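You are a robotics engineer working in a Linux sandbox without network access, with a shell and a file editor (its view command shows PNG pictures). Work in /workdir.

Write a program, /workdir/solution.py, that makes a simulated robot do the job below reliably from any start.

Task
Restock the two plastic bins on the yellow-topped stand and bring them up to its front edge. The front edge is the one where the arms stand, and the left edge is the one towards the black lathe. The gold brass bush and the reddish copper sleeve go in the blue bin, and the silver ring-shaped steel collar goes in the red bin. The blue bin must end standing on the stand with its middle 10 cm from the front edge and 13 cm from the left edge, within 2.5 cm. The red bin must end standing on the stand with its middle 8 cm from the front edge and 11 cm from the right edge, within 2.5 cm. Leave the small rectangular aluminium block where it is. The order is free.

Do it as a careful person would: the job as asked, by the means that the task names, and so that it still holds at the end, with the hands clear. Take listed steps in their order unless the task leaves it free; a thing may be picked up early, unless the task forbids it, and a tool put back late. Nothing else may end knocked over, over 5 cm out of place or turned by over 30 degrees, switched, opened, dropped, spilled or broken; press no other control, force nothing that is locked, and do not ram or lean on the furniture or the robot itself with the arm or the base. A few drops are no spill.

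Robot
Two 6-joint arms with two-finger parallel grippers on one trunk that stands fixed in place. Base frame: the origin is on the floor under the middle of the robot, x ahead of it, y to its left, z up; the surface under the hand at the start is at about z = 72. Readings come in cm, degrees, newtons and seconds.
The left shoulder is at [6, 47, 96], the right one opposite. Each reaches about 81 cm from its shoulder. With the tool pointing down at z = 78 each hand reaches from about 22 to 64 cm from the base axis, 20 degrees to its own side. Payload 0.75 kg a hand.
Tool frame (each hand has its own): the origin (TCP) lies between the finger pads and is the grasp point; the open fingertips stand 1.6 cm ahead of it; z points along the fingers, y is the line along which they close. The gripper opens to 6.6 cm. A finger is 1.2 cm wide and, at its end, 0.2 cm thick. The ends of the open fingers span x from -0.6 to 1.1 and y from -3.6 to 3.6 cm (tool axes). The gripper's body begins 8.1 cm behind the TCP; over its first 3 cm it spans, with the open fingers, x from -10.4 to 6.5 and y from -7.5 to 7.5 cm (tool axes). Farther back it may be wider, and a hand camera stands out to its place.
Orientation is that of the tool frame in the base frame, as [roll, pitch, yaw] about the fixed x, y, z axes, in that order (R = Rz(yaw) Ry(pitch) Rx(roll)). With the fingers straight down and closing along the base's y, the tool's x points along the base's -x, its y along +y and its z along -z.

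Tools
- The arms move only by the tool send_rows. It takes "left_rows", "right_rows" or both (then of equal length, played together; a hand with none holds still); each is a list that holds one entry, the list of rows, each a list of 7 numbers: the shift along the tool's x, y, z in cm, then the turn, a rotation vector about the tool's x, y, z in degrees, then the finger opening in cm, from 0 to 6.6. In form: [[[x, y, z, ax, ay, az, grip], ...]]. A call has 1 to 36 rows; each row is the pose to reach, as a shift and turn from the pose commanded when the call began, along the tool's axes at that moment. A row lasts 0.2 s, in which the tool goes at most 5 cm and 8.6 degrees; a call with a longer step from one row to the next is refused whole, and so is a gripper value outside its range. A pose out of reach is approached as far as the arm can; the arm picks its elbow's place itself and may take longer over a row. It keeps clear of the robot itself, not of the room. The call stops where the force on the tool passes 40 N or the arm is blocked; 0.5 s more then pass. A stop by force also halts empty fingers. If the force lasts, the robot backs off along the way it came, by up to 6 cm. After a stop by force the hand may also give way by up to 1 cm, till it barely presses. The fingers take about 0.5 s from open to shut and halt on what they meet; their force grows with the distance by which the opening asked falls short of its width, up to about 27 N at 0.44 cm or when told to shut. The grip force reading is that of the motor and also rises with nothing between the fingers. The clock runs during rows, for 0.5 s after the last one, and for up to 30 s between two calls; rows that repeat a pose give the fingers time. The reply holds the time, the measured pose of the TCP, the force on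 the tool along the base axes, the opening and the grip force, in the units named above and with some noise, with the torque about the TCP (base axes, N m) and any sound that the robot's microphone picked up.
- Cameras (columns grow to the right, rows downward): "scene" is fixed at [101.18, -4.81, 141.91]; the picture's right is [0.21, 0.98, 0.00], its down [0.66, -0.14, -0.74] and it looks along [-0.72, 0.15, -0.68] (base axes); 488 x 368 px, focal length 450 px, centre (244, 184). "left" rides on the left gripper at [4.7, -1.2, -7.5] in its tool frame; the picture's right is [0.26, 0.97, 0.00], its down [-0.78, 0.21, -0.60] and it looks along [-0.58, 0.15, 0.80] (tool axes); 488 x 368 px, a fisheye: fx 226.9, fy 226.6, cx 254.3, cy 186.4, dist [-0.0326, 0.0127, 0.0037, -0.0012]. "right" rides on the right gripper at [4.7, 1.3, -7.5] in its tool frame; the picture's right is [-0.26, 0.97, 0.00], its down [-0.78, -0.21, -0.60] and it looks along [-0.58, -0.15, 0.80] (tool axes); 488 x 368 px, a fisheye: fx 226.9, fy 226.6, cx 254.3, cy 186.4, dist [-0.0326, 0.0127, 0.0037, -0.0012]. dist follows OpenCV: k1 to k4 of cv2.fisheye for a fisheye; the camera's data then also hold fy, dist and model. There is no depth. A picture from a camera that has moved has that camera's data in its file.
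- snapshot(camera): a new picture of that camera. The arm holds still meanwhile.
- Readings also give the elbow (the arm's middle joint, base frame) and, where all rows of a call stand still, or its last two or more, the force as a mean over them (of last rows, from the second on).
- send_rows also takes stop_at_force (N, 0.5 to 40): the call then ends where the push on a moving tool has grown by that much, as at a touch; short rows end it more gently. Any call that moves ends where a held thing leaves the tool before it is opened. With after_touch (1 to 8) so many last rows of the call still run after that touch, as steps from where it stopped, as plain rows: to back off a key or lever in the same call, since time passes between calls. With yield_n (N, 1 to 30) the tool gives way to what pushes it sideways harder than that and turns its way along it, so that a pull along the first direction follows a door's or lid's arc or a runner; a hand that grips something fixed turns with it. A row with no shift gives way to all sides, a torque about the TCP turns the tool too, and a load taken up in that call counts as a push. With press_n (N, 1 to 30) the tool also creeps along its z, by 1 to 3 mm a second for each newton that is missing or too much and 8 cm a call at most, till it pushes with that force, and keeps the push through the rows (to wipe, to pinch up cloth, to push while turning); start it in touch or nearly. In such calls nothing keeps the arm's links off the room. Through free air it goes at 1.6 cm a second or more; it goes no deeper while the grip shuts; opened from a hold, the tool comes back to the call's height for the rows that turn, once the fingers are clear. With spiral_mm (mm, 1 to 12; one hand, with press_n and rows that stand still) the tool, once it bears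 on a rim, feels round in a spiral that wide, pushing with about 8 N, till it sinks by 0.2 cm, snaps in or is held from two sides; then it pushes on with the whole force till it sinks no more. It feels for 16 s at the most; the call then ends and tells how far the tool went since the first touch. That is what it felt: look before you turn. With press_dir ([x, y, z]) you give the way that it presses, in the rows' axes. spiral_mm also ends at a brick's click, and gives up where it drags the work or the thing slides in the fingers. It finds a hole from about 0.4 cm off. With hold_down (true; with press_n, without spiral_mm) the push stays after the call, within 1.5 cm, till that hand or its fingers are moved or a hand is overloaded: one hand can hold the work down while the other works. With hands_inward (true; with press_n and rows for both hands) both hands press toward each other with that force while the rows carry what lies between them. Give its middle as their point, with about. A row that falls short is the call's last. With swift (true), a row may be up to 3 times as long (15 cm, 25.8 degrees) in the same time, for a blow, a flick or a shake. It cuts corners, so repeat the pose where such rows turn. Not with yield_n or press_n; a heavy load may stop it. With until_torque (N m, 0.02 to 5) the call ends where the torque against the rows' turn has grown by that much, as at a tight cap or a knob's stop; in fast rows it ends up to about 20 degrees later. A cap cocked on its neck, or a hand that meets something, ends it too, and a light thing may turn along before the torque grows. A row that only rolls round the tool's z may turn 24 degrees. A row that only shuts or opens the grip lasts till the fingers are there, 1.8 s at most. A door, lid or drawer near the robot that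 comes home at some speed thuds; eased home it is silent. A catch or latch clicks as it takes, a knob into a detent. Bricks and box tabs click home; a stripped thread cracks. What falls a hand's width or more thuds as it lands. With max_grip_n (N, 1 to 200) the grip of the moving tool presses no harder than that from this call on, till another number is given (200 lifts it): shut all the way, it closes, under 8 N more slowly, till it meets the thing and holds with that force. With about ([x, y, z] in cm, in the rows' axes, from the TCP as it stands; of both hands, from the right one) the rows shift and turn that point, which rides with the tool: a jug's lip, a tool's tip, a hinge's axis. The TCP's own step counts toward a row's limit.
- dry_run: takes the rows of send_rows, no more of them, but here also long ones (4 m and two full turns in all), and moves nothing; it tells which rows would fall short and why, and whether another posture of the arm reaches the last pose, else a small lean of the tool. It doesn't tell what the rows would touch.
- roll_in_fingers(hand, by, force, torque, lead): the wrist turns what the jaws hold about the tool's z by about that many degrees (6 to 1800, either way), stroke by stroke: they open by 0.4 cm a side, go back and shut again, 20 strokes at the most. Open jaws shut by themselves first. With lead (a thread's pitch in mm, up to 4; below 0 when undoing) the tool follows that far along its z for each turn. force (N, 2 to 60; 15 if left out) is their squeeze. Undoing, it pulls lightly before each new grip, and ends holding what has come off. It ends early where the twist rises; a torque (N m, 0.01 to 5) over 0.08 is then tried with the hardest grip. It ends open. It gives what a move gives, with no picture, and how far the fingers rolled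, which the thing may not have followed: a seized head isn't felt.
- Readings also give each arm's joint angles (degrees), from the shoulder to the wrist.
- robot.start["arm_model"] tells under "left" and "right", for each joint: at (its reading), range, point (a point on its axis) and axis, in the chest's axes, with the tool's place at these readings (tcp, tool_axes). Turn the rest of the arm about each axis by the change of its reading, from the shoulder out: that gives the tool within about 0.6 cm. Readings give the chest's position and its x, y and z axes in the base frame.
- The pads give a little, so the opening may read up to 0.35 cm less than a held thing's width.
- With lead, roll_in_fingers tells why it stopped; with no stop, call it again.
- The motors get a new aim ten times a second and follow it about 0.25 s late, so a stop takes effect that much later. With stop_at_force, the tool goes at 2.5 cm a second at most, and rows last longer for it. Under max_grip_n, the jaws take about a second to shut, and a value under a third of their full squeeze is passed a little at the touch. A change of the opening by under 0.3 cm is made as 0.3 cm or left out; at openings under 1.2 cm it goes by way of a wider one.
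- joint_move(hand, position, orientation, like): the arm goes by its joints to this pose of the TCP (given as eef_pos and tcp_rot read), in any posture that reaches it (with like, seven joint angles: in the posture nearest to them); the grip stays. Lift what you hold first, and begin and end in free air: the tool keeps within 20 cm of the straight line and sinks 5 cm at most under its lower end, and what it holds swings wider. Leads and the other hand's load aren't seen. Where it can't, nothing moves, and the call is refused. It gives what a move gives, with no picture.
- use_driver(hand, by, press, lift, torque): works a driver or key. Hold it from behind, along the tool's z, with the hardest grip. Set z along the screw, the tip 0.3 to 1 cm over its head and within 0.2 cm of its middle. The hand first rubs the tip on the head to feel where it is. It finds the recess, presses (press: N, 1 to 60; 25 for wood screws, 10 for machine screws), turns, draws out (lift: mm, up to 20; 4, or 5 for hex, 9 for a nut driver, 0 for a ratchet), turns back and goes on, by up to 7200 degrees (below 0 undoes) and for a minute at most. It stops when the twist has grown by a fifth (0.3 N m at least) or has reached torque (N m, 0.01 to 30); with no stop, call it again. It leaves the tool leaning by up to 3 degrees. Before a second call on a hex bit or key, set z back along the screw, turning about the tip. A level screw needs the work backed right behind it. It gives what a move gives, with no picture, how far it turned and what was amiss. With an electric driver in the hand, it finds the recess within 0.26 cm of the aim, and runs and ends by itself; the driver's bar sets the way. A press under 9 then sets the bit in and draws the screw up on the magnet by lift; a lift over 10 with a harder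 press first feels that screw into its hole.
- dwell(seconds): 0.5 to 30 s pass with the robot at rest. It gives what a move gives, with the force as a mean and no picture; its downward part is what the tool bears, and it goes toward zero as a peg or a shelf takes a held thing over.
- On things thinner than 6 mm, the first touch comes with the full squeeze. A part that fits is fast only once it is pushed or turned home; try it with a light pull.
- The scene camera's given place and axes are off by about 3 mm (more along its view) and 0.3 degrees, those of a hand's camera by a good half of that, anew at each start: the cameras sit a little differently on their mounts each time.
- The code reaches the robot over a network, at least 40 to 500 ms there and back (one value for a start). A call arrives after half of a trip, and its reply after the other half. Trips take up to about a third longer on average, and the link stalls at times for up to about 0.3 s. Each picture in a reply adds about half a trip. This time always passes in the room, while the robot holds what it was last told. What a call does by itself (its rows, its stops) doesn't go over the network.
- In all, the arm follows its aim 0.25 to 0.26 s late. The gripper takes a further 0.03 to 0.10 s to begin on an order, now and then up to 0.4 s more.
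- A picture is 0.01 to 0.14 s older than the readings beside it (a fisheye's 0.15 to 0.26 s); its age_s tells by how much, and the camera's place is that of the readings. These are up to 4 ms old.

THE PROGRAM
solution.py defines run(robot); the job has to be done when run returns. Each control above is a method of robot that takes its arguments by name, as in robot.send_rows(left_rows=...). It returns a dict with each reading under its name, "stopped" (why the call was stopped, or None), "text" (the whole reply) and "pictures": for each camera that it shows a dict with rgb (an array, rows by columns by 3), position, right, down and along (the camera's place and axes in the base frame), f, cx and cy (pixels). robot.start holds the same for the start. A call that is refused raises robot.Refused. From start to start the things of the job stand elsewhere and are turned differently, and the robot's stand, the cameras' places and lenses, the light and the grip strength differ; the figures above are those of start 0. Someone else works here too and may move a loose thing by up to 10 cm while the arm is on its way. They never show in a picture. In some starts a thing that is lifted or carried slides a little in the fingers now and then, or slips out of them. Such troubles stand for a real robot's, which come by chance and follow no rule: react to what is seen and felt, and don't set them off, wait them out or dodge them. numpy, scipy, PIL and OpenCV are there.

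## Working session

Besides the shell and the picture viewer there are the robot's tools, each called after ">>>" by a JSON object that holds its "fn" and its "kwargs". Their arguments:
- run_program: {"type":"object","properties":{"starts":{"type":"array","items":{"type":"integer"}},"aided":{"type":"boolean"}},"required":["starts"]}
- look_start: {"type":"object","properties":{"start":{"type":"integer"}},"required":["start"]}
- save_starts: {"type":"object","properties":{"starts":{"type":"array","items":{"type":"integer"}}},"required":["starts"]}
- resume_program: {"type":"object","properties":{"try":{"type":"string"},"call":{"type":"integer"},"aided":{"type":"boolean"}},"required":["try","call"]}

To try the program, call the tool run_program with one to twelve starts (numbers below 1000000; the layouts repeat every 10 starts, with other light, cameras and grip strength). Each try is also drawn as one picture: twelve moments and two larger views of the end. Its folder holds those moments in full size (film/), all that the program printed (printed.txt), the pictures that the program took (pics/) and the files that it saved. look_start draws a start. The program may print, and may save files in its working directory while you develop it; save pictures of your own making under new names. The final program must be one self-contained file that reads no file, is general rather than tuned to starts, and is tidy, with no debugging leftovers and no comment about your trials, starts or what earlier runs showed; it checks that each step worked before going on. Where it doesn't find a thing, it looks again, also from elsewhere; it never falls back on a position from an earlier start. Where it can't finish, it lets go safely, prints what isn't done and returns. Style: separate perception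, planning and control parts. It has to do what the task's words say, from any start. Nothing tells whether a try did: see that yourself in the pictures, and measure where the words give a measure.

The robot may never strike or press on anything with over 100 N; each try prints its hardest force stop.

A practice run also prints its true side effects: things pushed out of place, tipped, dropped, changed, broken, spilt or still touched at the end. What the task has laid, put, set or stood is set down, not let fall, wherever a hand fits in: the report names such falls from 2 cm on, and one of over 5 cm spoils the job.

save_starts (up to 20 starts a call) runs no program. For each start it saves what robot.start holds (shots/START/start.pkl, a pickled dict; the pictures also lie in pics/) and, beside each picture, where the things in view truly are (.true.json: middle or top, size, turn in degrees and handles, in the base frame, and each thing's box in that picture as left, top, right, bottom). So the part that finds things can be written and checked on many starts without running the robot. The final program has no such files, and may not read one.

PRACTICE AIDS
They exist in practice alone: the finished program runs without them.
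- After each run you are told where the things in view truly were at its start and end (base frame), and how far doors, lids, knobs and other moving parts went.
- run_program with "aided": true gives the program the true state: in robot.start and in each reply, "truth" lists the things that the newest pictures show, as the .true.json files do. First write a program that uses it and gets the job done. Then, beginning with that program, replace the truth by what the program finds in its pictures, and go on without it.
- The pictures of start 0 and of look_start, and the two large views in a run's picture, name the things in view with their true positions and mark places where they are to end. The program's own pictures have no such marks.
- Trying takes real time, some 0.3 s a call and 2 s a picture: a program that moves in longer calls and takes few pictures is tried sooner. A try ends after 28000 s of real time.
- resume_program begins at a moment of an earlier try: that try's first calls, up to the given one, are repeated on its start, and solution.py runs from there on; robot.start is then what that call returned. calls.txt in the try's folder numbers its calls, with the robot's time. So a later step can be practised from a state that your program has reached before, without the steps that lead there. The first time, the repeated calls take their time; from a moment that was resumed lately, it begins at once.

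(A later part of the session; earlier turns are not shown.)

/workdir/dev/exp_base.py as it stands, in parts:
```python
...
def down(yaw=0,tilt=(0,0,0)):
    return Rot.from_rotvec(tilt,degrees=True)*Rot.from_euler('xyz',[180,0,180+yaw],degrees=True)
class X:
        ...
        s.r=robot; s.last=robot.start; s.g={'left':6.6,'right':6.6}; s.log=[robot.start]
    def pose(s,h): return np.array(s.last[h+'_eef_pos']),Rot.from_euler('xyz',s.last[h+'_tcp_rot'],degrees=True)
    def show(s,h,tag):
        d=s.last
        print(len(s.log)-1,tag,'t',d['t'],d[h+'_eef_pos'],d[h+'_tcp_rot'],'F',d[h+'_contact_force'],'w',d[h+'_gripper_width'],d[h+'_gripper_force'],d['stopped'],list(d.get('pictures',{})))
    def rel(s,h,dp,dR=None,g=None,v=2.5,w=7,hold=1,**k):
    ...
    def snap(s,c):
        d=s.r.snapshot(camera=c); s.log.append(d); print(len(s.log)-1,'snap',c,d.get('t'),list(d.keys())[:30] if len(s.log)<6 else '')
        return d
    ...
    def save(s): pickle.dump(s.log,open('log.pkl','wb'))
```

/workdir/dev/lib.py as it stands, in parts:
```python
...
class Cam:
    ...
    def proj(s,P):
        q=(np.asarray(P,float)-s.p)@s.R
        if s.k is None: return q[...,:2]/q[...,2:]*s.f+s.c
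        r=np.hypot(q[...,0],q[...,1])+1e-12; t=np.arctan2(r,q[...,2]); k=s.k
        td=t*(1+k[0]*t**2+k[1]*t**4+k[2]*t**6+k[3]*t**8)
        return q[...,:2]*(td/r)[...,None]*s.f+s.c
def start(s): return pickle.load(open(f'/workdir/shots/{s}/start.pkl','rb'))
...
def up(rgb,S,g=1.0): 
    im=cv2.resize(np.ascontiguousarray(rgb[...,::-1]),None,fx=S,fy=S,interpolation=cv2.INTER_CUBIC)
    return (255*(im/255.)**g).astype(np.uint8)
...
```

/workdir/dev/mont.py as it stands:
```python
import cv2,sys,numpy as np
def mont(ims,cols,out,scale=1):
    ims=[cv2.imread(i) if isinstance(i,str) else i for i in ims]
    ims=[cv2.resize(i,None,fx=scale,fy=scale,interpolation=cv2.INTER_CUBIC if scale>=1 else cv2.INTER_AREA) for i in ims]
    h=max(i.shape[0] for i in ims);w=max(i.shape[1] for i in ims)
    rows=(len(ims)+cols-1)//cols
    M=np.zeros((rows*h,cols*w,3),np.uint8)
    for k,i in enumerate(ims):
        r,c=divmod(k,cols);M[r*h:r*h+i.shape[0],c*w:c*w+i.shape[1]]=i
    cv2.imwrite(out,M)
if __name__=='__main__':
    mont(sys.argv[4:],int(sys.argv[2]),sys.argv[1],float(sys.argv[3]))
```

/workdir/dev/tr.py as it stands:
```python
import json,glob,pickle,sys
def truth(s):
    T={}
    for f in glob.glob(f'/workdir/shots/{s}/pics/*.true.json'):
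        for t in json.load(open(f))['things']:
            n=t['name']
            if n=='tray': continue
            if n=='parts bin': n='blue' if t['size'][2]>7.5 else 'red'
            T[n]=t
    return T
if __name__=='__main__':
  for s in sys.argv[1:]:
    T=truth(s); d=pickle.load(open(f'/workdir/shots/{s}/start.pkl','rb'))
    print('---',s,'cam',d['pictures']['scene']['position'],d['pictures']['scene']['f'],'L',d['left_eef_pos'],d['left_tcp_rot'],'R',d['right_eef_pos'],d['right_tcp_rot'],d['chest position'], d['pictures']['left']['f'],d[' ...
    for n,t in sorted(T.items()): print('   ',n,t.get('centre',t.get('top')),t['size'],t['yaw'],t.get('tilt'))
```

View /workdir/v/a.png

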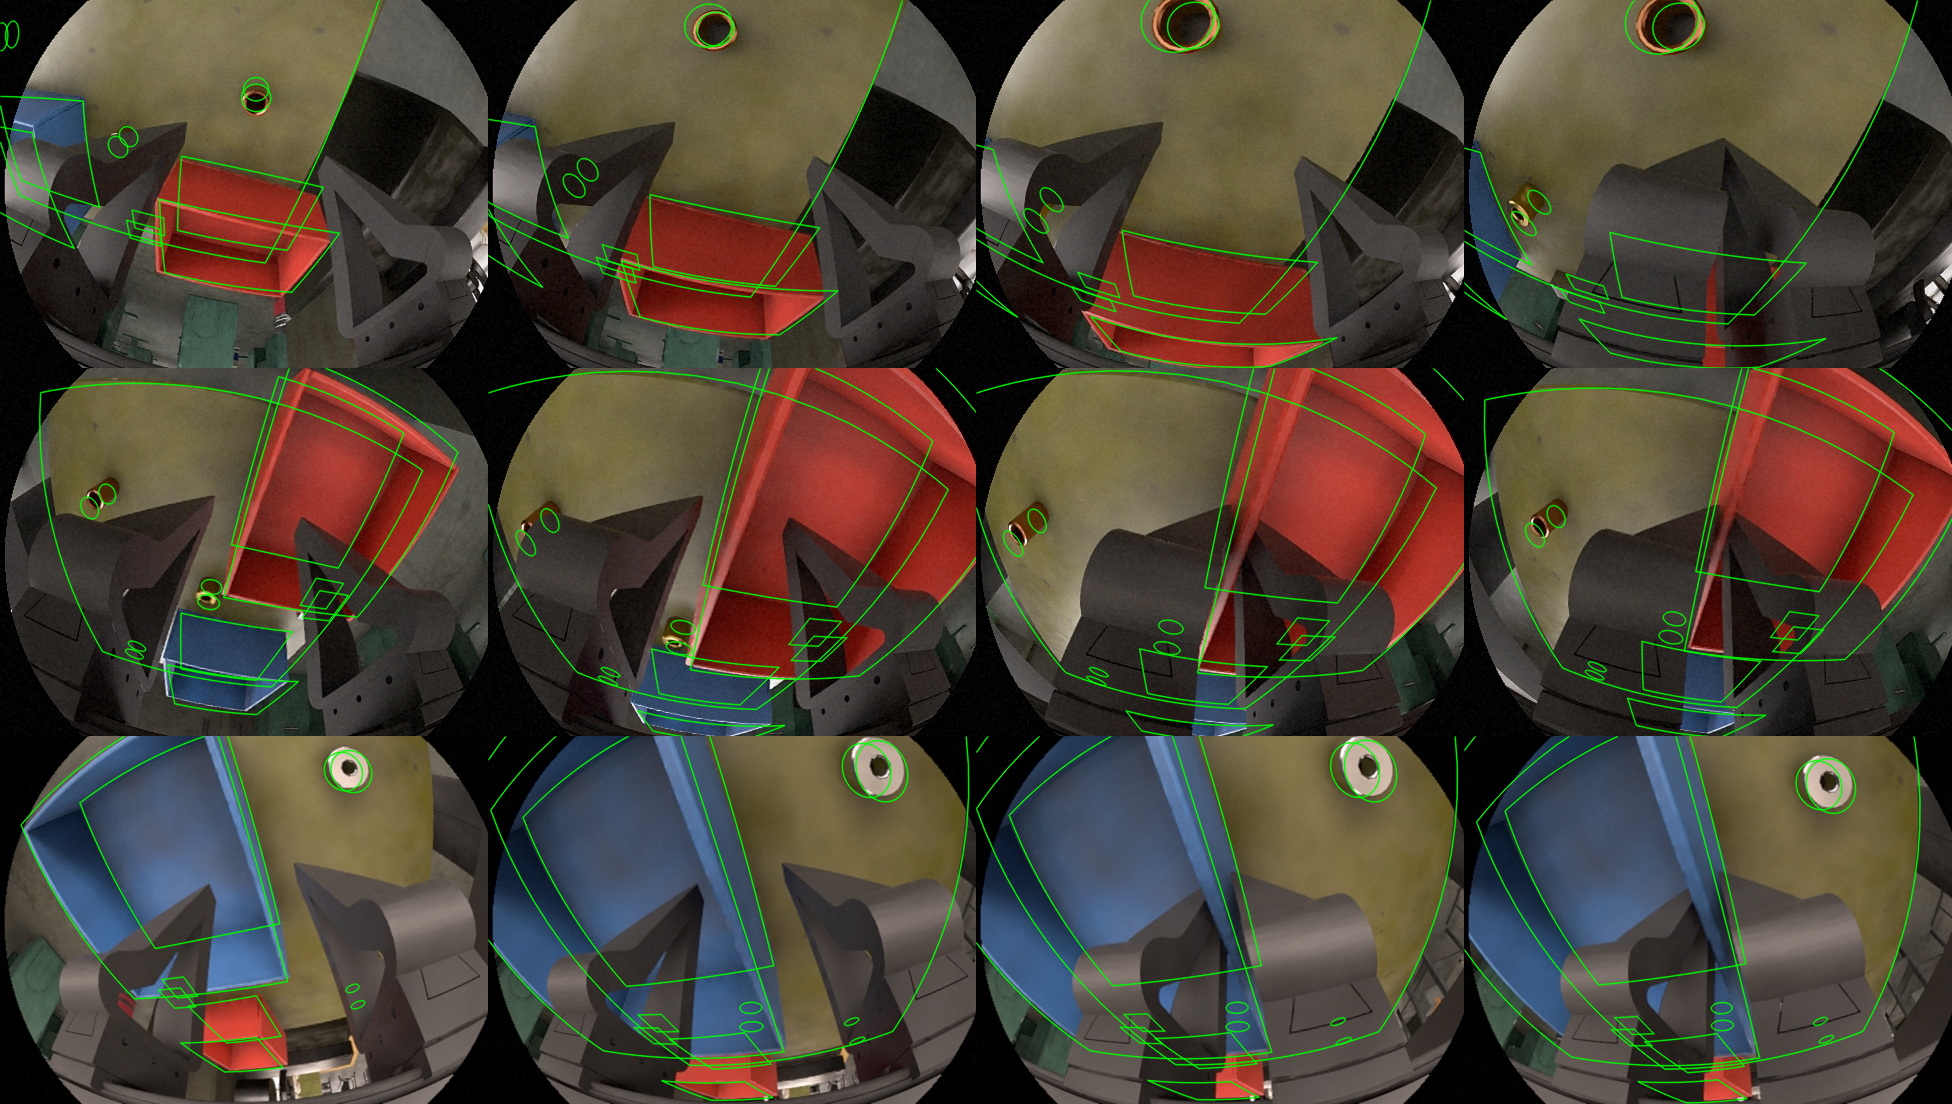

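```bash
cd /workdir; cat >> dev/lib.py <<'E'
def tt(d):
    T={}
    for t in d.get('truth',[]):
        n=t['name']
        if n=='tray': continue
        if n=='parts bin': n='blue' if max(t['size'])>19 else 'red'
        T[n]=t
    return T
E
python3 - <<'E'
import sys; sys.path.insert(0,'dev')
from lib import *
# rectify scene pictures on tool planes
ims=[]
for s,h,plane in [(17,'left','xz'),(14,'left','xz'),(10,'left','xz'),(12,'right','yz'),(2,'left','yz'),(0,'right','yz')]:
    d=start(s); cam=Cam(d['pictures']['scene']); p=np.array(d[h+'_eef_pos']); R=Rot.from_euler('xyz',d[h+'_tcp_rot'],degrees=True)
    S=20; a=np.arange(-16,14,1/S); z=np.arange(-20,4,1/S); A,Z=np.meshgrid(a,z)
    P=np.stack([A,np.full_like(A,4.0),Z],-1) if plane=='xz' else np.stack([np.zeros_like(A),A,Z],-1)
    uv=cam.proj(R.apply(P.reshape(-1,3))+p).reshape(*A.shape,2).astype(np.float32)-0.5
    im=cv2.remap(up(cam.rgb,1,0.55),uv[...,0],uv[...,1],cv2.INTER_CUBIC)
    for k in range(-16,14,2):
        for m in range(-20,4,2): cv2.circle(im,((k+16)*S,(m+20)*S),2 if k and m else 3,(0,255,0) if k and m else (0,0,255),-1)
    ims.append(im)
mont(ims,3,'v/a.png')
L=pickle.load(open('runs/002_start10/log.pkl','rb'))
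ims=[]
for rgb in [start(3)['pictures']['right']['rgb'],L[36]['pictures']['right']['rgb']]:
    im=up(rgb,2,0.55)
    for k in range(0,488,40):
        cv2.putText(im,str(k),(2*k,12),0,0.4,(0,255,255))
        for m in range(0,368,40): cv2.circle(im,(2*k,2*m),1,(0,255,0),-1); cv2.putText(im,str(m),(0,2*m),0,0.4,(0,255,255))
    ims.append(im)
mont(ims,2,'v/b.png')
E
```

```text
(no output)
```

View /workdir/v/a.png

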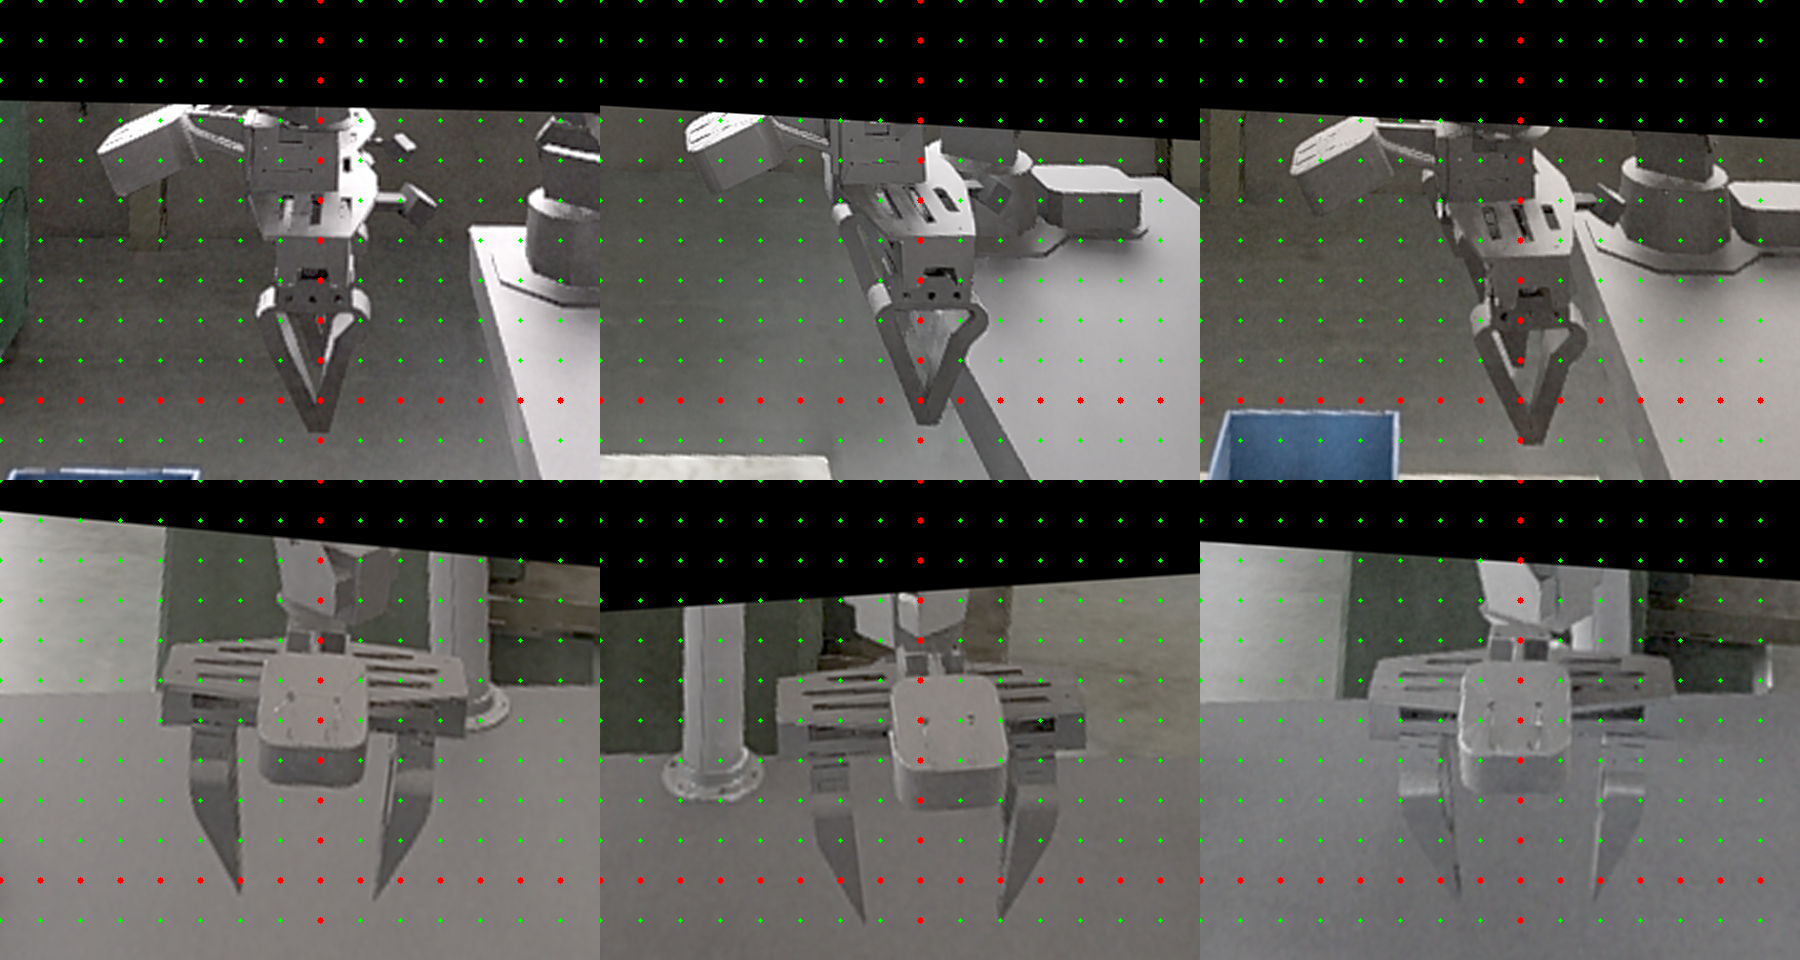

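View /workdir/v/b.png

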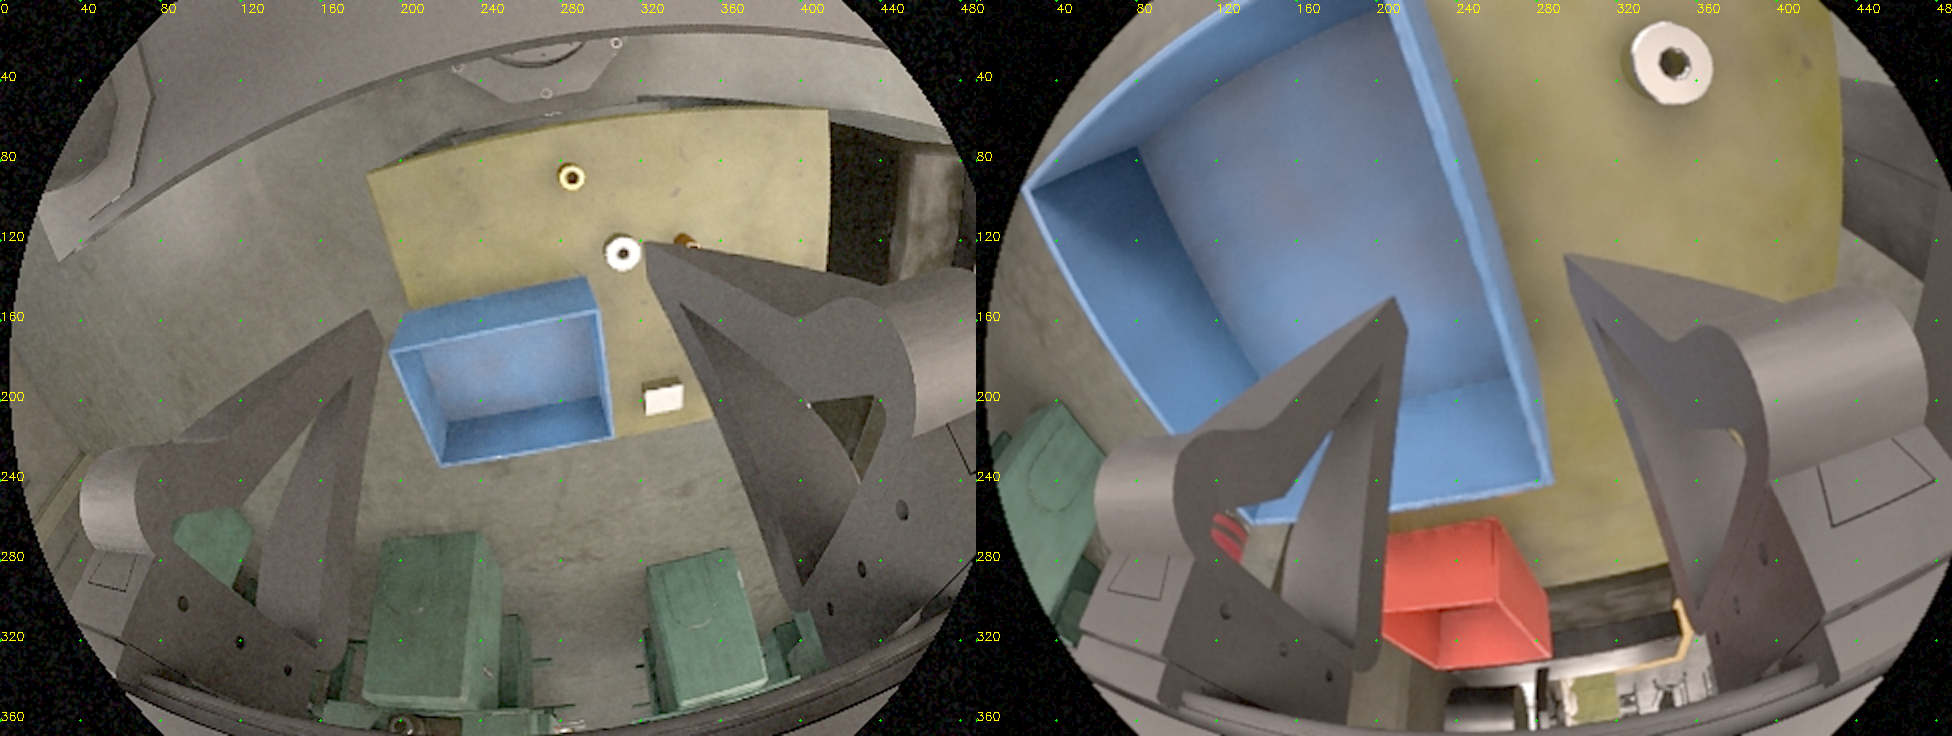

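```bash
cd /workdir; cat >> dev/lib.py <<'E'
def ray(s,uv):
    m=(np.asarray(uv,float)-s.c)/s.f
    if s.k is None: q=np.concatenate([m,np.ones_like(m[...,:1])],-1)
    else:
        td=np.linalg.norm(m,axis=-1); t=td.copy(); k=s.k
        for _ in range(10): t=td/(1+k[0]*t**2+k[1]*t**4+k[2]*t**6+k[3]*t**8)
        q=np.concatenate([m*(np.sin(t)/td)[...,None],np.cos(t)[...,None]],-1)
    q=q/np.linalg.norm(q,axis=-1,keepdims=True)
    return q@s.R.T
def tri(obs):
    A=np.zeros((3,3));b=np.zeros(3)
    for c,uv in obs:
        d=ray(c,uv);M=np.eye(3)-np.outer(d,d);A+=M;b+=M@c.p
    return np.linalg.solve(A,b)
E
python3 - <<'E'
import sys; sys.path.insert(0,'dev')
from lib import *
np.set_printoptions(precision=2,suppress=True)
d=start(3); cam=Cam(d['pictures']['right']); p=np.array(d['right_eef_pos']); R=Rot.from_euler('xyz',d['right_tcp_rot'],degrees=True)
o=R.inv().apply(cam.p-p); print(o)
for y,pts in [(3.3,[(643,241),(648,280),(800,318),(850,297),(900,330),(915,400),(800,612)]),(-3.3,[(369,310),(386,340),(175,445),(135,500),(150,555),(338,665),(118,675)]),(2,[(588,254),(592,292),(700,342),(735,325),(780,370),(793,470),(720,634),(862,685)]),(-2,[(418,297),(432,330),(235,432),(198,490),(213,558),(400,665),(182,705)])]:
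    for uv in pts:
        r=R.inv().apply(ray(cam,np.array(uv)/2)); print(y,uv,o+r*(y-o[1])/r[1])
for x,uv in [(3.05,(905,290)),(3.05,(950,390)),(3.05,(120,490))]:
    r=R.inv().apply(ray(cam,np.array(uv)/2)); print('outer',uv,o+r*(x-o[0])/r[0])
for s in range(0,20,2):
  d=start(s)
  for h in ('left','right'):
    cam=Cam(d['pictures'][h]); p=np.array(d[h+'_eef_pos']); R=Rot.from_euler('xyz',d[h+'_tcp_rot'],degrees=True)
    print(s,h,R.inv().apply(cam.p-p),np.round(R.inv().apply(cam.R[:,2])*100,2),end=' | ')
  print()
mont([up(start(s)['pictures']['scene']['rgb'],2,0.55) for s in (8,6)],2,'v/a.png')
E
```

```text
[ 4.8   1.27 -7.66]
3.3 (643, 241) [0.87 3.3  1.66]
3.3 (648, 280) [-0.14  3.3   1.67]
3.3 (800, 318) [ 2.61  3.3  -4.72]
3.3 (850, 297) [ 3.19  3.3  -5.37]
3.3 (900, 330) [ 3.27  3.3  -5.94]
3.3 (915, 400) [ 2.96  3.3  -6.24]
3.3 (800, 612) [-0.3   3.3  -6.25]
-3.3 (369, 310) [ 0.79 -3.3   1.67]
-3.3 (386, 340) [-0.21 -3.3   1.82]
-3.3 (175, 445) [ 2.75 -3.3  -4.84]
-3.3 (135, 500) [ 2.82 -3.3  -5.75]
-3.3 (150, 555) [ 2.34 -3.3  -6.12]
-3.3 (338, 665) [-1.56 -3.3  -5.83]
-3.3 (118, 675) [ 2.16 -3.3  -7.5 ]
2 (588, 254) [0.89 2.   1.49]
2 (592, 292) [-0.61  2.    2.55]
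2 (700, 342) [ 3.24  2.   -5.58]
2 (735, 325) [ 3.66  2.   -6.08]
2 (780, 370) [ 3.74  2.   -6.51]
2 (793, 470) [ 3.43  2.   -6.74]
2 (720, 634) [ 1.23  2.   -6.64]
2 (862, 685) [ 3.3   2.   -7.58]
-2 (418, 297) [ 0.77 -2.    1.66]
-2 (432, 330) [-0.2 -2.   1.7]
-2 (235, 432) [ 2.86 -2.   -4.98]
-2 (198, 490) [ 2.91 -2.   -5.77]
-2 (213, 558) [ 2.46 -2.   -6.18]
-2 (400, 665) [-1.28 -2.   -5.83]
-2 (182, 705) [ 2.27 -2.   -7.53]
outer (905, 290) [ 3.05  4.07 -5.24]
outer (950, 390) [ 3.05  3.53 -6.33]
outer (120, 490) [ 3.05 -3.26 -5.82]
0 left [ 4.6  -1.14 -7.44] [-57.5   15.15  80.4 ] | 0 right [ 4.77  1.28 -7.68] [-57.48 -15.33  80.38] | 
2 left [ 4.59 -1.12 -7.45] [-57.62  15.29  80.29] | 2 right [ 4.84  1.27 -7.65] [-57.7  -15.25  80.24] | 
4 left [ 4.6  -1.1  -7.45] [-57.63  15.41  80.26] | 4 right [ 4.83  1.27 -7.66] [-57.73 -15.22  80.22] | 
6 left [ 4.61 -1.17 -7.44] [-57.6   15.39  80.28] | 6 right [ 4.85  1.29 -7.69] [-57.61 -15.25  80.3 ] | 
8 left [ 4.59 -1.15 -7.42] [-57.72  15.23  80.23] | 8 right [ 4.83  1.29 -7.63] [-57.71 -15.37  80.21] | 
10 left [ 4.61 -1.15 -7.48] [-57.66  15.57  80.21] | 10 right [ 4.85  1.26 -7.65] [-57.71 -14.93  80.29] | 
12 left [ 4.59 -1.15 -7.42] [-57.73  15.21  80.22] | 12 right [ 4.83  1.26 -7.65] [-57.74 -15.38  80.18] | 
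14 left [ 4.62 -1.16 -7.45] [-57.62  15.51  80.25] | 14 right [ 4.81  1.26 -7.67] [-57.65 -15.05  80.31] | 
16 left [ 4.6  -1.15 -7.46] [-57.66  15.39  80.24] | 16 right [ 4.82  1.28 -7.65] [-57.71 -15.28  80.23] | 
18 left [ 4.6  -1.18 -7.44] [-57.73  15.53  80.16] | 18 right [ 4.86  1.27 -7.68] [-57.71 -15.1   80.26] | 
```

View /workdir/v/a.png

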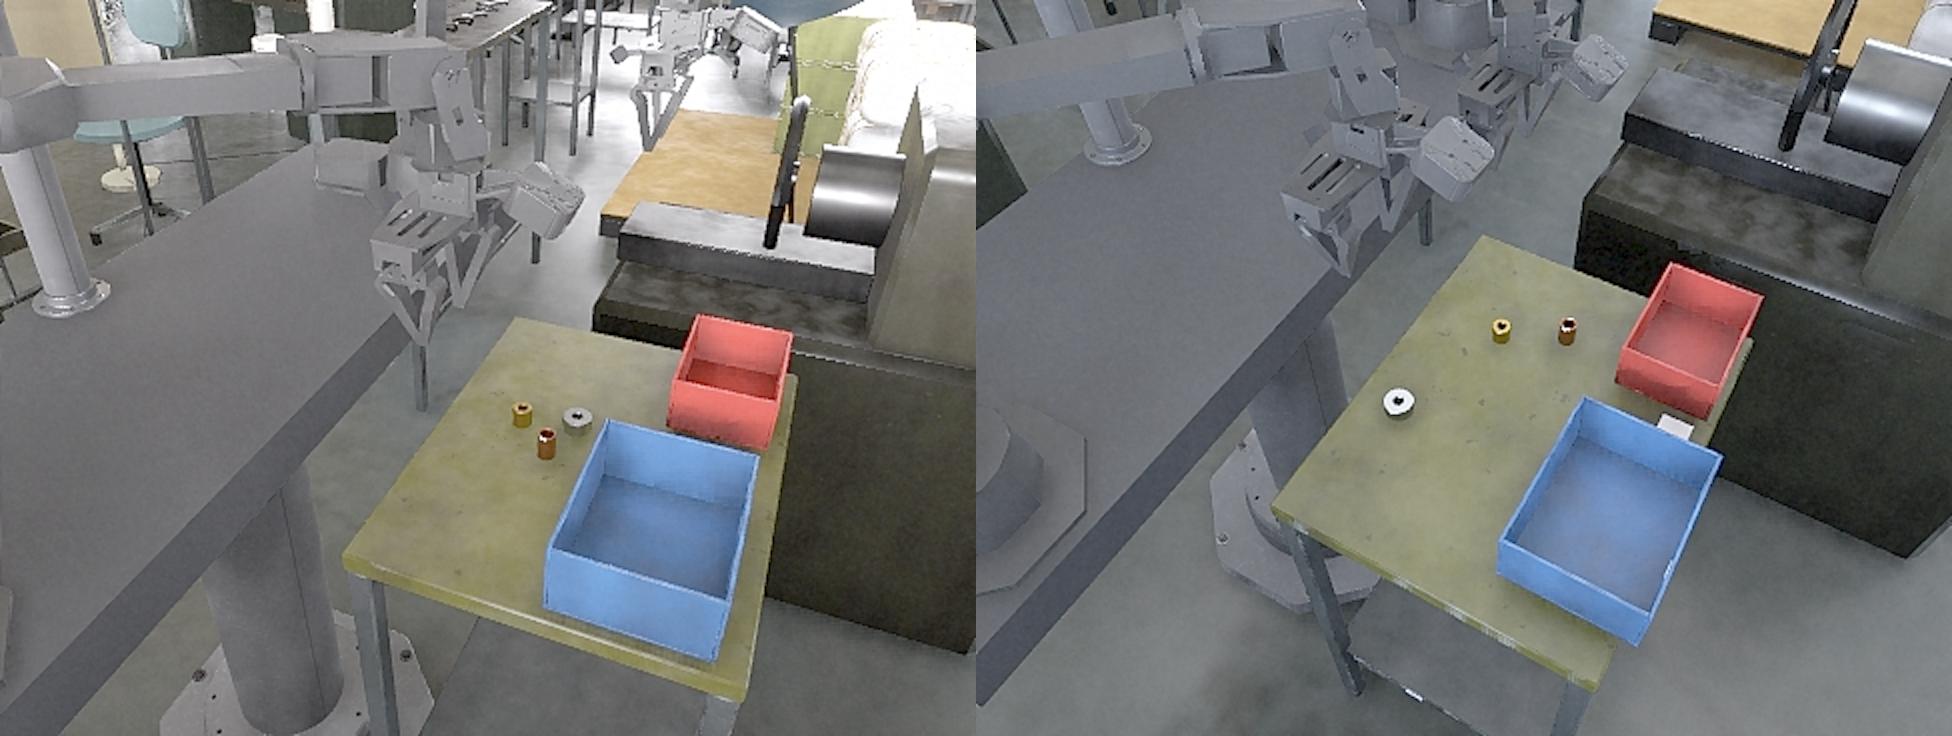

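```bash
cd /workdir; cat dev/exp_base.py > solution.py; cat >> solution.py <<'E'
def run(robot):
    x=X(robot); rng=np.random.default_rng(1); rec=[]
    cmd={}
    for h,s in (('left',1),('right',-1)):
        R=down(-90*s); p=np.array([42,5+22*s,105.])
        d=robot.joint_move(hand=h,position=p.tolist(),orientation=R.as_euler('xyz',degrees=True).tolist(),like=x.last[h+'_joint angles']); x.last=d; x.log.append(d); print(d['text'])
        cmd[h]=(p,R); rec.append((h,p,R.as_matrix(),d[h+'_joint angles'],d[h+'_eef_pos'],d[h+'_tcp_rot'],d[h+'_contact_force']))
    for c in('scene','left','right'): x.snap(c)
    def go(h,p1,R1,v=3,hold=1):
        p,R=cmd[h]; t=R.inv().apply(p1-p); rv=(R.inv()*R1).as_rotvec(degrees=True)
        n=int(max(np.ceil(np.linalg.norm(t)/v),np.ceil(np.linalg.norm(rv)/8),1))
        rows=[[*(t*min(i,n)/n),*(rv*min(i,n)/n),6.6] for i in range(1,n+1+hold)]
        d=robot.send_rows(**{h+'_rows':[np.array(rows).tolist()]}); x.last=d; x.log.append(d); x.show(h,str(np.round(p1,2)))
        cmd[h]=(p1,R1); rec.append((h,p1,R1.as_matrix(),d[h+'_joint angles'],d[h+'_eef_pos'],d[h+'_tcp_rot'],d[h+'_contact_force']))
    try:
      for h,s in (('left',1),('right',-1)):
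        for k in range(7):
            while True:
                p=np.array([rng.uniform(30,58),rng.uniform(-18,28),92.]); r=np.hypot(p[0]-6,p[1]-47*s)
                if r<58 and s*(p[1]-5)>-3: break
            R=down(np.degrees(np.arctan2(p[1]-47*s,p[0]-6))+rng.uniform(-10,50)*s)
            go(h,p,R); p=p-[0,0,5]; go(h,p,R,1.5); x.snap(h)
            p=p-[0,0,3]; go(h,p,R,1); x.snap(h)
            for j in range(2): p=p+np.r_[rng.normal(0,0.5,2),0]; go(h,p,R,1)
            go(h,p,R,1,hold=5)
            p=p+[0,0,6]; go(h,p,R,2); x.snap(h)
        go(h,np.array([30,35.*s,100]),down(-30*s))
    finally:
        x.save(); pickle.dump(rec,open('rec.pkl','wb'))
E
```

```text
(no output)
```

>>> {"fn": "run_program", "kwargs": {"starts": [2,22,32], "aided": true}}

```text
start 2: the program ran to its end; ended at 161 s after 147 calls; force stops 0; side effects: none; picture: runs/003_start2/film.png
truly, at the start (base frame, cm): brass bush middle [27.5, -1.6, 73.2], turned -146.0 degrees; tray top [56.4, -11.1, 72.4], turned 0.0 degrees; copper sleeve middle [36.4, 3.2, 73.6], turned -113.0 degrees; steel collar middle [43.6, -7.5, 72.9], turned 119.0 degrees; tray top [54.6, 15.0, 72.4], turned 0.0 degrees; parts bin middle [56.4, -11.1, 76.0], turned 0.0 degrees; yellow stand top top [45.0, 5.0, 72.0], turned -90.0 degrees; parts bin middle [54.6, 15.0, 75.5], turned 0.0 degrees
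truly, at the end (base frame, cm): brass bush middle [27.5, -1.6, 73.2], turned -146.0 degrees; tray top [56.4, -11.1, 72.4], turned 0.0 degrees; copper sleeve middle [36.4, 3.2, 73.6], turned -113.0 degrees; steel collar middle [43.6, -7.5, 72.9], turned 119.0 degrees; tray top [54.6, 15.0, 72.4], turned 0.0 degrees; parts bin middle [56.4, -11.1, 76.0], turned 0.0 degrees; yellow stand top top [45.0, 5.0, 72.0], turned -90.0 degrees; parts bin middle [54.6, 15.0, 75.5], turned 0.0 degrees
 snap right None 
120 [36.81 -6.18 84.  ] t 131.9 [36.79, -6.23, 83.83] [179.8, -0.6, -121.2] F [3.8, 3.7, 5.9] w 6.6 0.0 None []
121 snap right None 
122 [36.88 -6.28 84.  ] t 133.0 [36.77, -6.27, 83.74] [179.8, -0.6, -121.2] F [3.1, 4.1, 6.7] w 6.6 0.1 None []
123 [37.31 -6.26 84.  ] t 134.0 [36.92, -6.53, 83.34] [179.7, -1.1, -121.3] F [-12.2, -13.8, 0.2] w 6.6 0.1 None []
124 [37.31 -6.26 84.  ] t 135.8 [36.92, -6.53, 83.34] [179.7, -1.1, -121.3] F [-12.1, -14.2, 0.8] w 6.6 0.0 None []
125 [37.31 -6.26 90.  ] t 137.2 [36.87, -6.73, 87.2] [179.6, -3.3, -121.2] F [-0.2, -1.3, -9.3] w 6.6 0.1 None []
126 snap right None 
127 [33.07 -8.65 92.  ] t 138.5 [32.95, -8.77, 89.89] [-179.8, -2.8, -132.2] F [13.2, 17.1, -1.7] w 6.6 0.0 None []
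128 [33.07 -8.65 87.  ] t 140.1 [33.04, -8.54, 86.88] [179.9, -0.3, -132.2] F [1.8, 3.8, 5.9] w 6.6 0.1 None []
129 snap right None 
130 [33.07 -8.65 84.  ] t 141.9 [33.02, -8.68, 83.81] [179.9, -0.4, -132.2] F [2.4, 3.0, 6.3] w 6.6 0.0 None []
131 snap right None 
132 [32.65 -8.9  84.  ] t 143.0 [32.66, -9.15, 83.23] [180.0, -1.2, -132.2] F [5.5, 7.2, 2.0] w 6.6 0.0 None []
133 [32.48 -8.64 84.  ] t 144.0 [32.39, -8.93, 83.21] [180.0, -1.1, -132.2] F [-0.2, -0.7, 1.2] w 6.6 0.1 None []
134 [32.48 -8.64 84.  ] t 145.8 [32.39, -8.93, 83.21] [180.0, -1.1, -132.2] F [-0.5, -2.1, 2.2] w 6.6 0.1 None []
135 [32.48 -8.64 90.  ] t 147.4 [32.18, -9.24, 87.53] [-179.7, -3.2, -132.2] F [-0.7, -1.6, -9.1] w 6.6 0.0 None []
136 snap right None 
137 [ 44.01 -14.45  92.  ] t 149.3 [43.77, -14.59, 91.33] [-179.8, -1.0, -158.5] F [-12.3, -10.1, -1.5] w 6.6 0.0 None []
138 [ 44.01 -14.45  87.  ] t 151.0 [43.83, -14.43, 86.85] [180.0, -0.3, -158.5] F [3.5, 2.0, 6.7] w 6.6 0.0 None []
139 snap right None 
140 [ 44.01 -14.45  84.  ] t 152.5 [43.83, -14.43, 83.77] [180.0, -0.4, -158.6] F [3.4, 3.1, 4.2] w 6.6 0.1 None []
141 snap right None 
142 [ 44.74 -14.48  84.  ] t 153.6 [44.29, -14.69, 83.41] [-179.9, -0.8, -158.9] F [-16.7, -12.7, 0.9] w 6.6 0.1 None []
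143 [ 44.71 -14.22  84.  ] t 154.6 [44.43, -14.57, 83.41] [-179.9, -0.8, -158.9] F [-16.8, -14.4, 0.8] w 6.6 0.0 None []
144 [ 44.71 -14.22  84.  ] t 156.4 [44.43, -14.57, 83.41] [-179.9, -0.8, -158.9] F [-16.3, -13.5, 1.5] w 6.6 0.0 None []
145 [ 44.71 -14.22  90.  ] t 157.8 [44.12, -14.79, 87.15] [-179.0, -3.1, -158.9] F [-1.5, -1.6, -9.2] w 6.6 0.1 None []
146 snap right None 
147 [ 30. -35. 100.] t 160.8 [30.19, -34.86, 99.24] [180.0, -1.2, -150.1] F [13.6, 7.9, 0.9] w 6.6 0.0 None []

start 22: the program ran to its end; ended at 216 s after 147 calls; force stops 0; side effects: none; picture: runs/003_start22/film.png
truly, at the start (base frame, cm): brass bush middle [27.5, -1.6, 73.2], turned -146.0 degrees; tray top [56.4, -11.1, 72.4], turned 0.0 degrees; copper sleeve middle [36.4, 3.2, 73.6], turned -113.0 degrees; steel collar middle [43.6, -7.5, 72.9], turned 119.0 degrees; tray top [54.6, 15.0, 72.4], turned 0.0 degrees; parts bin middle [56.4, -11.1, 76.0], turned 0.0 degrees; yellow stand top top [45.0, 5.0, 72.0], turned -90.0 degrees; parts bin middle [54.6, 15.0, 75.5], turned 0.0 degrees; aluminium block middle [61.0, 3.2, 73.0], turned -90.0 degrees
truly, at the end (base frame, cm): brass bush middle [27.5, -1.6, 73.2], turned -146.0 degrees; tray top [56.4, -11.1, 72.4], turned 0.0 degrees; copper sleeve middle [36.4, 3.2, 73.6], turned -113.0 degrees; steel collar middle [43.6, -7.5, 72.9], turned 119.0 degrees; tray top [54.6, 15.0, 72.4], turned 0.0 degrees; parts bin middle [56.4, -11.1, 76.0], turned 0.0 degrees; yellow stand top top [45.0, 5.0, 72.0], turned -90.0 degrees; parts bin middle [54.6, 15.0, 75.5], turned 0.0 degrees
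119 snap right None 
120 [36.81 -6.18 84.  ] t 176.7 [36.86, -6.19, 83.74] [179.9, -0.4, -121.4] F [1.8, 3.3, 5.4] w 6.6 0.0 None []
121 snap right None 
122 [36.88 -6.28 84.  ] t 178.8 [36.85, -6.22, 83.65] [179.9, -0.5, -121.4] F [1.2, 1.7, 5.0] w 6.6 0.0 None []
123 [37.31 -6.26 84.  ] t 180.1 [37.1, -6.54, 83.31] [179.9, -0.9, -121.4] F [-12.7, -15.1, 1.1] w 6.6 0.0 None []
124 [37.31 -6.26 84.  ] t 182.2 [37.13, -6.5, 83.28] [179.9, -0.9, -121.4] F [-14.3, -17.0, 0.6] w 6.6 0.0 None []
125 [37.31 -6.26 90.  ] t 183.9 [36.82, -6.99, 87.05] [179.6, -3.4, -121.5] F [-0.5, -1.6, -9.7] w 6.6 0.0 None []
126 snap right None 
127 [33.07 -8.65 92.  ] t 186.1 [32.87, -9.12, 89.94] [-179.6, -2.5, -132.1] F [12.3, 18.4, -2.1] w 6.6 0.1 None []
128 [33.07 -8.65 87.  ] t 188.1 [33.07, -8.81, 86.91] [-179.9, -0.3, -132.2] F [2.9, 3.3, 5.7] w 6.6 0.1 None []
129 snap right None 
130 [33.07 -8.65 84.  ] t 190.6 [33.1, -8.69, 83.86] [-179.9, -0.3, -132.2] F [1.8, 3.1, 6.4] w 6.6 0.0 None []
131 snap right None 
132 [32.65 -8.9  84.  ] t 192.7 [32.73, -9.09, 83.32] [-179.8, -1.0, -132.3] F [5.0, 6.8, 2.5] w 6.6 0.0 None []
133 [32.48 -8.64 84.  ] t 194.0 [32.51, -8.91, 83.33] [-179.8, -1.0, -132.3] F [1.9, 0.6, 2.1] w 6.6 0.1 None []
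134 [32.48 -8.64 84.  ] t 196.1 [32.51, -8.91, 83.33] [-179.8, -1.0, -132.3] F [1.1, 0.4, 1.7] w 6.6 0.1 None []
135 [32.48 -8.64 90.  ] t 198.0 [32.31, -9.29, 87.55] [-179.5, -3.1, -132.4] F [0.2, -2.2, -9.9] w 6.6 0.0 None []
136 snap right None 
137 [ 44.01 -14.45  92.  ] t 200.8 [43.69, -14.57, 91.46] [-179.8, -0.8, -158.2] F [-17.0, -13.1, -2.8] w 6.6 0.0 None []
138 [ 44.01 -14.45  87.  ] t 202.7 [43.95, -14.33, 86.69] [-180.0, -0.2, -158.3] F [4.3, 2.8, 5.9] w 6.6 0.1 None []
139 snap right None 
140 [ 44.01 -14.45  84.  ] t 205.1 [43.91, -14.33, 83.78] [179.9, -0.2, -158.3] F [4.4, 3.0, 5.3] w 6.6 0.0 None []
141 snap right None 
142 [ 44.74 -14.48  84.  ] t 207.2 [44.26, -14.58, 83.41] [-179.9, -0.7, -158.6] F [-16.8, -13.1, 1.5] w 6.6 0.1 None []
143 [ 44.71 -14.22  84.  ] t 208.5 [44.38, -14.5, 83.39] [-179.9, -0.7, -158.6] F [-16.7, -14.8, 1.4] w 6.6 0.1 None []
144 [ 44.71 -14.22  84.  ] t 210.6 [44.38, -14.5, 83.39] [-179.9, -0.7, -158.6] F [-15.6, -13.6, 0.7] w 6.6 0.0 None []
145 [ 44.71 -14.22  90.  ] t 212.3 [44.28, -14.68, 87.19] [-179.0, -3.2, -158.6] F [-2.1, -1.3, -8.8] w 6.6 0.1 None []
146 snap right None 
147 [ 30. -35. 100.] t 216.1 [30.25, -34.84, 99.13] [179.8, -1.2, -150.2] F [11.6, 8.0, 1.4] w 6.6 0.1 None []

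start 32: the program ran to its end; ended at 172 s after 147 calls; force stops 0; side effects: none; picture: runs/003_start32/film.png
truly, at the start (base frame, cm): brass bush middle [27.5, -1.6, 73.2], turned -146.0 degrees; tray top [56.4, -11.1, 72.4], turned 0.0 degrees; copper sleeve middle [36.4, 3.2, 73.6], turned -113.0 degrees; steel collar middle [43.6, -7.5, 72.9], turned 119.0 degrees; tray top [54.6, 15.0, 72.4], turned 0.0 degrees; parts bin middle [56.4, -11.1, 76.0], turned 0.0 degrees; yellow stand top top [45.0, 5.0, 72.0], turned -90.0 degrees; parts bin middle [54.6, 15.0, 75.5], turned 0.0 degrees
truly, at the end (base frame, cm): brass bush middle [27.5, -1.6, 73.2], turned -146.0 degrees; tray top [56.4, -11.1, 72.4], turned 0.0 degrees; copper sleeve middle [36.4, 3.2, 73.6], turned -113.0 degrees; steel collar middle [43.6, -7.5, 72.9], turned 119.0 degrees; tray top [54.6, 15.0, 72.4], turned 0.0 degrees; parts bin middle [56.4, -11.1, 76.0], turned 0.0 degrees; yellow stand top top [45.0, 5.0, 72.0], turned -90.0 degrees; parts bin middle [54.6, 15.0, 75.5], turned 0.0 degrees
ap right None 
120 [36.81 -6.18 84.  ] t 140.6 [36.57, -6.22, 83.74] [180.0, -0.5, -121.4] F [-0.9, 0.1, 5.5] w 6.6 0.1 None []
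121 snap right None 
122 [36.88 -6.28 84.  ] t 141.9 [36.65, -6.29, 83.73] [180.0, -0.5, -121.4] F [0.9, 1.9, 5.1] w 6.6 0.0 None []
123 [37.31 -6.26 84.  ] t 143.0 [36.94, -6.54, 83.35] [179.9, -0.8, -121.4] F [-13.2, -16.9, 0.4] w 6.6 0.1 None []
124 [37.31 -6.26 84.  ] t 144.9 [36.94, -6.54, 83.35] [179.9, -0.8, -121.4] F [-13.6, -16.7, 1.0] w 6.6 0.1 None []
125 [37.31 -6.26 90.  ] t 146.3 [36.82, -6.71, 87.01] [179.7, -3.3, -121.4] F [-1.4, -0.7, -9.2] w 6.6 0.1 None []
126 snap right None 
127 [33.07 -8.65 92.  ] t 147.9 [32.95, -8.71, 89.73] [-179.8, -2.6, -132.2] F [12.8, 17.2, -0.6] w 6.6 0.1 None []
128 [33.07 -8.65 87.  ] t 149.5 [33.02, -8.6, 86.91] [179.9, -0.2, -132.2] F [2.8, 3.0, 6.0] w 6.6 0.0 None []
129 snap right None 
130 [33.07 -8.65 84.  ] t 151.5 [32.96, -8.63, 83.91] [179.9, -0.3, -132.1] F [2.3, 3.6, 5.4] w 6.6 0.1 None []
131 snap right None 
132 [32.65 -8.9  84.  ] t 152.8 [32.59, -9.12, 83.28] [-180.0, -0.9, -132.2] F [6.3, 8.2, 2.7] w 6.6 0.1 None []
133 [32.48 -8.64 84.  ] t 153.9 [32.32, -8.93, 83.25] [-180.0, -0.9, -132.2] F [-1.0, -3.0, 1.4] w 6.6 0.0 None []
134 [32.48 -8.64 84.  ] t 155.8 [32.32, -8.93, 83.25] [-180.0, -0.9, -132.2] F [-3.3, -5.4, 1.4] w 6.6 0.1 None []
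135 [32.48 -8.64 90.  ] t 157.4 [32.16, -9.17, 87.46] [-179.7, -3.1, -132.2] F [-0.4, -1.2, -9.0] w 6.6 0.1 None []
136 snap right None 
137 [ 44.01 -14.45  92.  ] t 159.5 [43.69, -14.62, 91.29] [-179.5, -0.9, -158.3] F [-16.3, -14.4, -3.5] w 6.6 0.0 None []
138 [ 44.01 -14.45  87.  ] t 161.2 [43.91, -14.46, 86.83] [-179.8, -0.4, -158.5] F [3.0, 2.2, 6.3] w 6.6 0.1 None []
139 snap right None 
140 [ 44.01 -14.45  84.  ] t 162.9 [43.88, -14.49, 83.84] [-179.9, -0.4, -158.6] F [2.7, 1.3, 6.6] w 6.6 0.2 None []
141 snap right None 
142 [ 44.74 -14.48  84.  ] t 164.2 [44.26, -14.7, 83.4] [-179.7, -0.9, -158.9] F [-16.1, -13.2, 0.3] w 6.6 0.1 None []
143 [ 44.71 -14.22  84.  ] t 165.3 [44.38, -14.58, 83.38] [-179.7, -0.9, -158.9] F [-15.7, -13.9, 0.4] w 6.6 0.1 None []
144 [ 44.71 -14.22  84.  ] t 167.2 [44.38, -14.57, 83.38] [-179.7, -0.9, -158.9] F [-16.8, -14.0, 0.4] w 6.6 0.0 None []
145 [ 44.71 -14.22  90.  ] t 168.6 [44.27, -14.7, 87.18] [-178.9, -3.2, -158.9] F [-0.8, -1.8, -8.7] w 6.6 0.0 None []
146 snap right None 
147 [ 30. -35. 100.] t 171.8 [29.98, -34.75, 99.44] [179.9, -1.1, -150.3] F [11.9, 7.0, 2.1] w 6.6 0.0 None []
```

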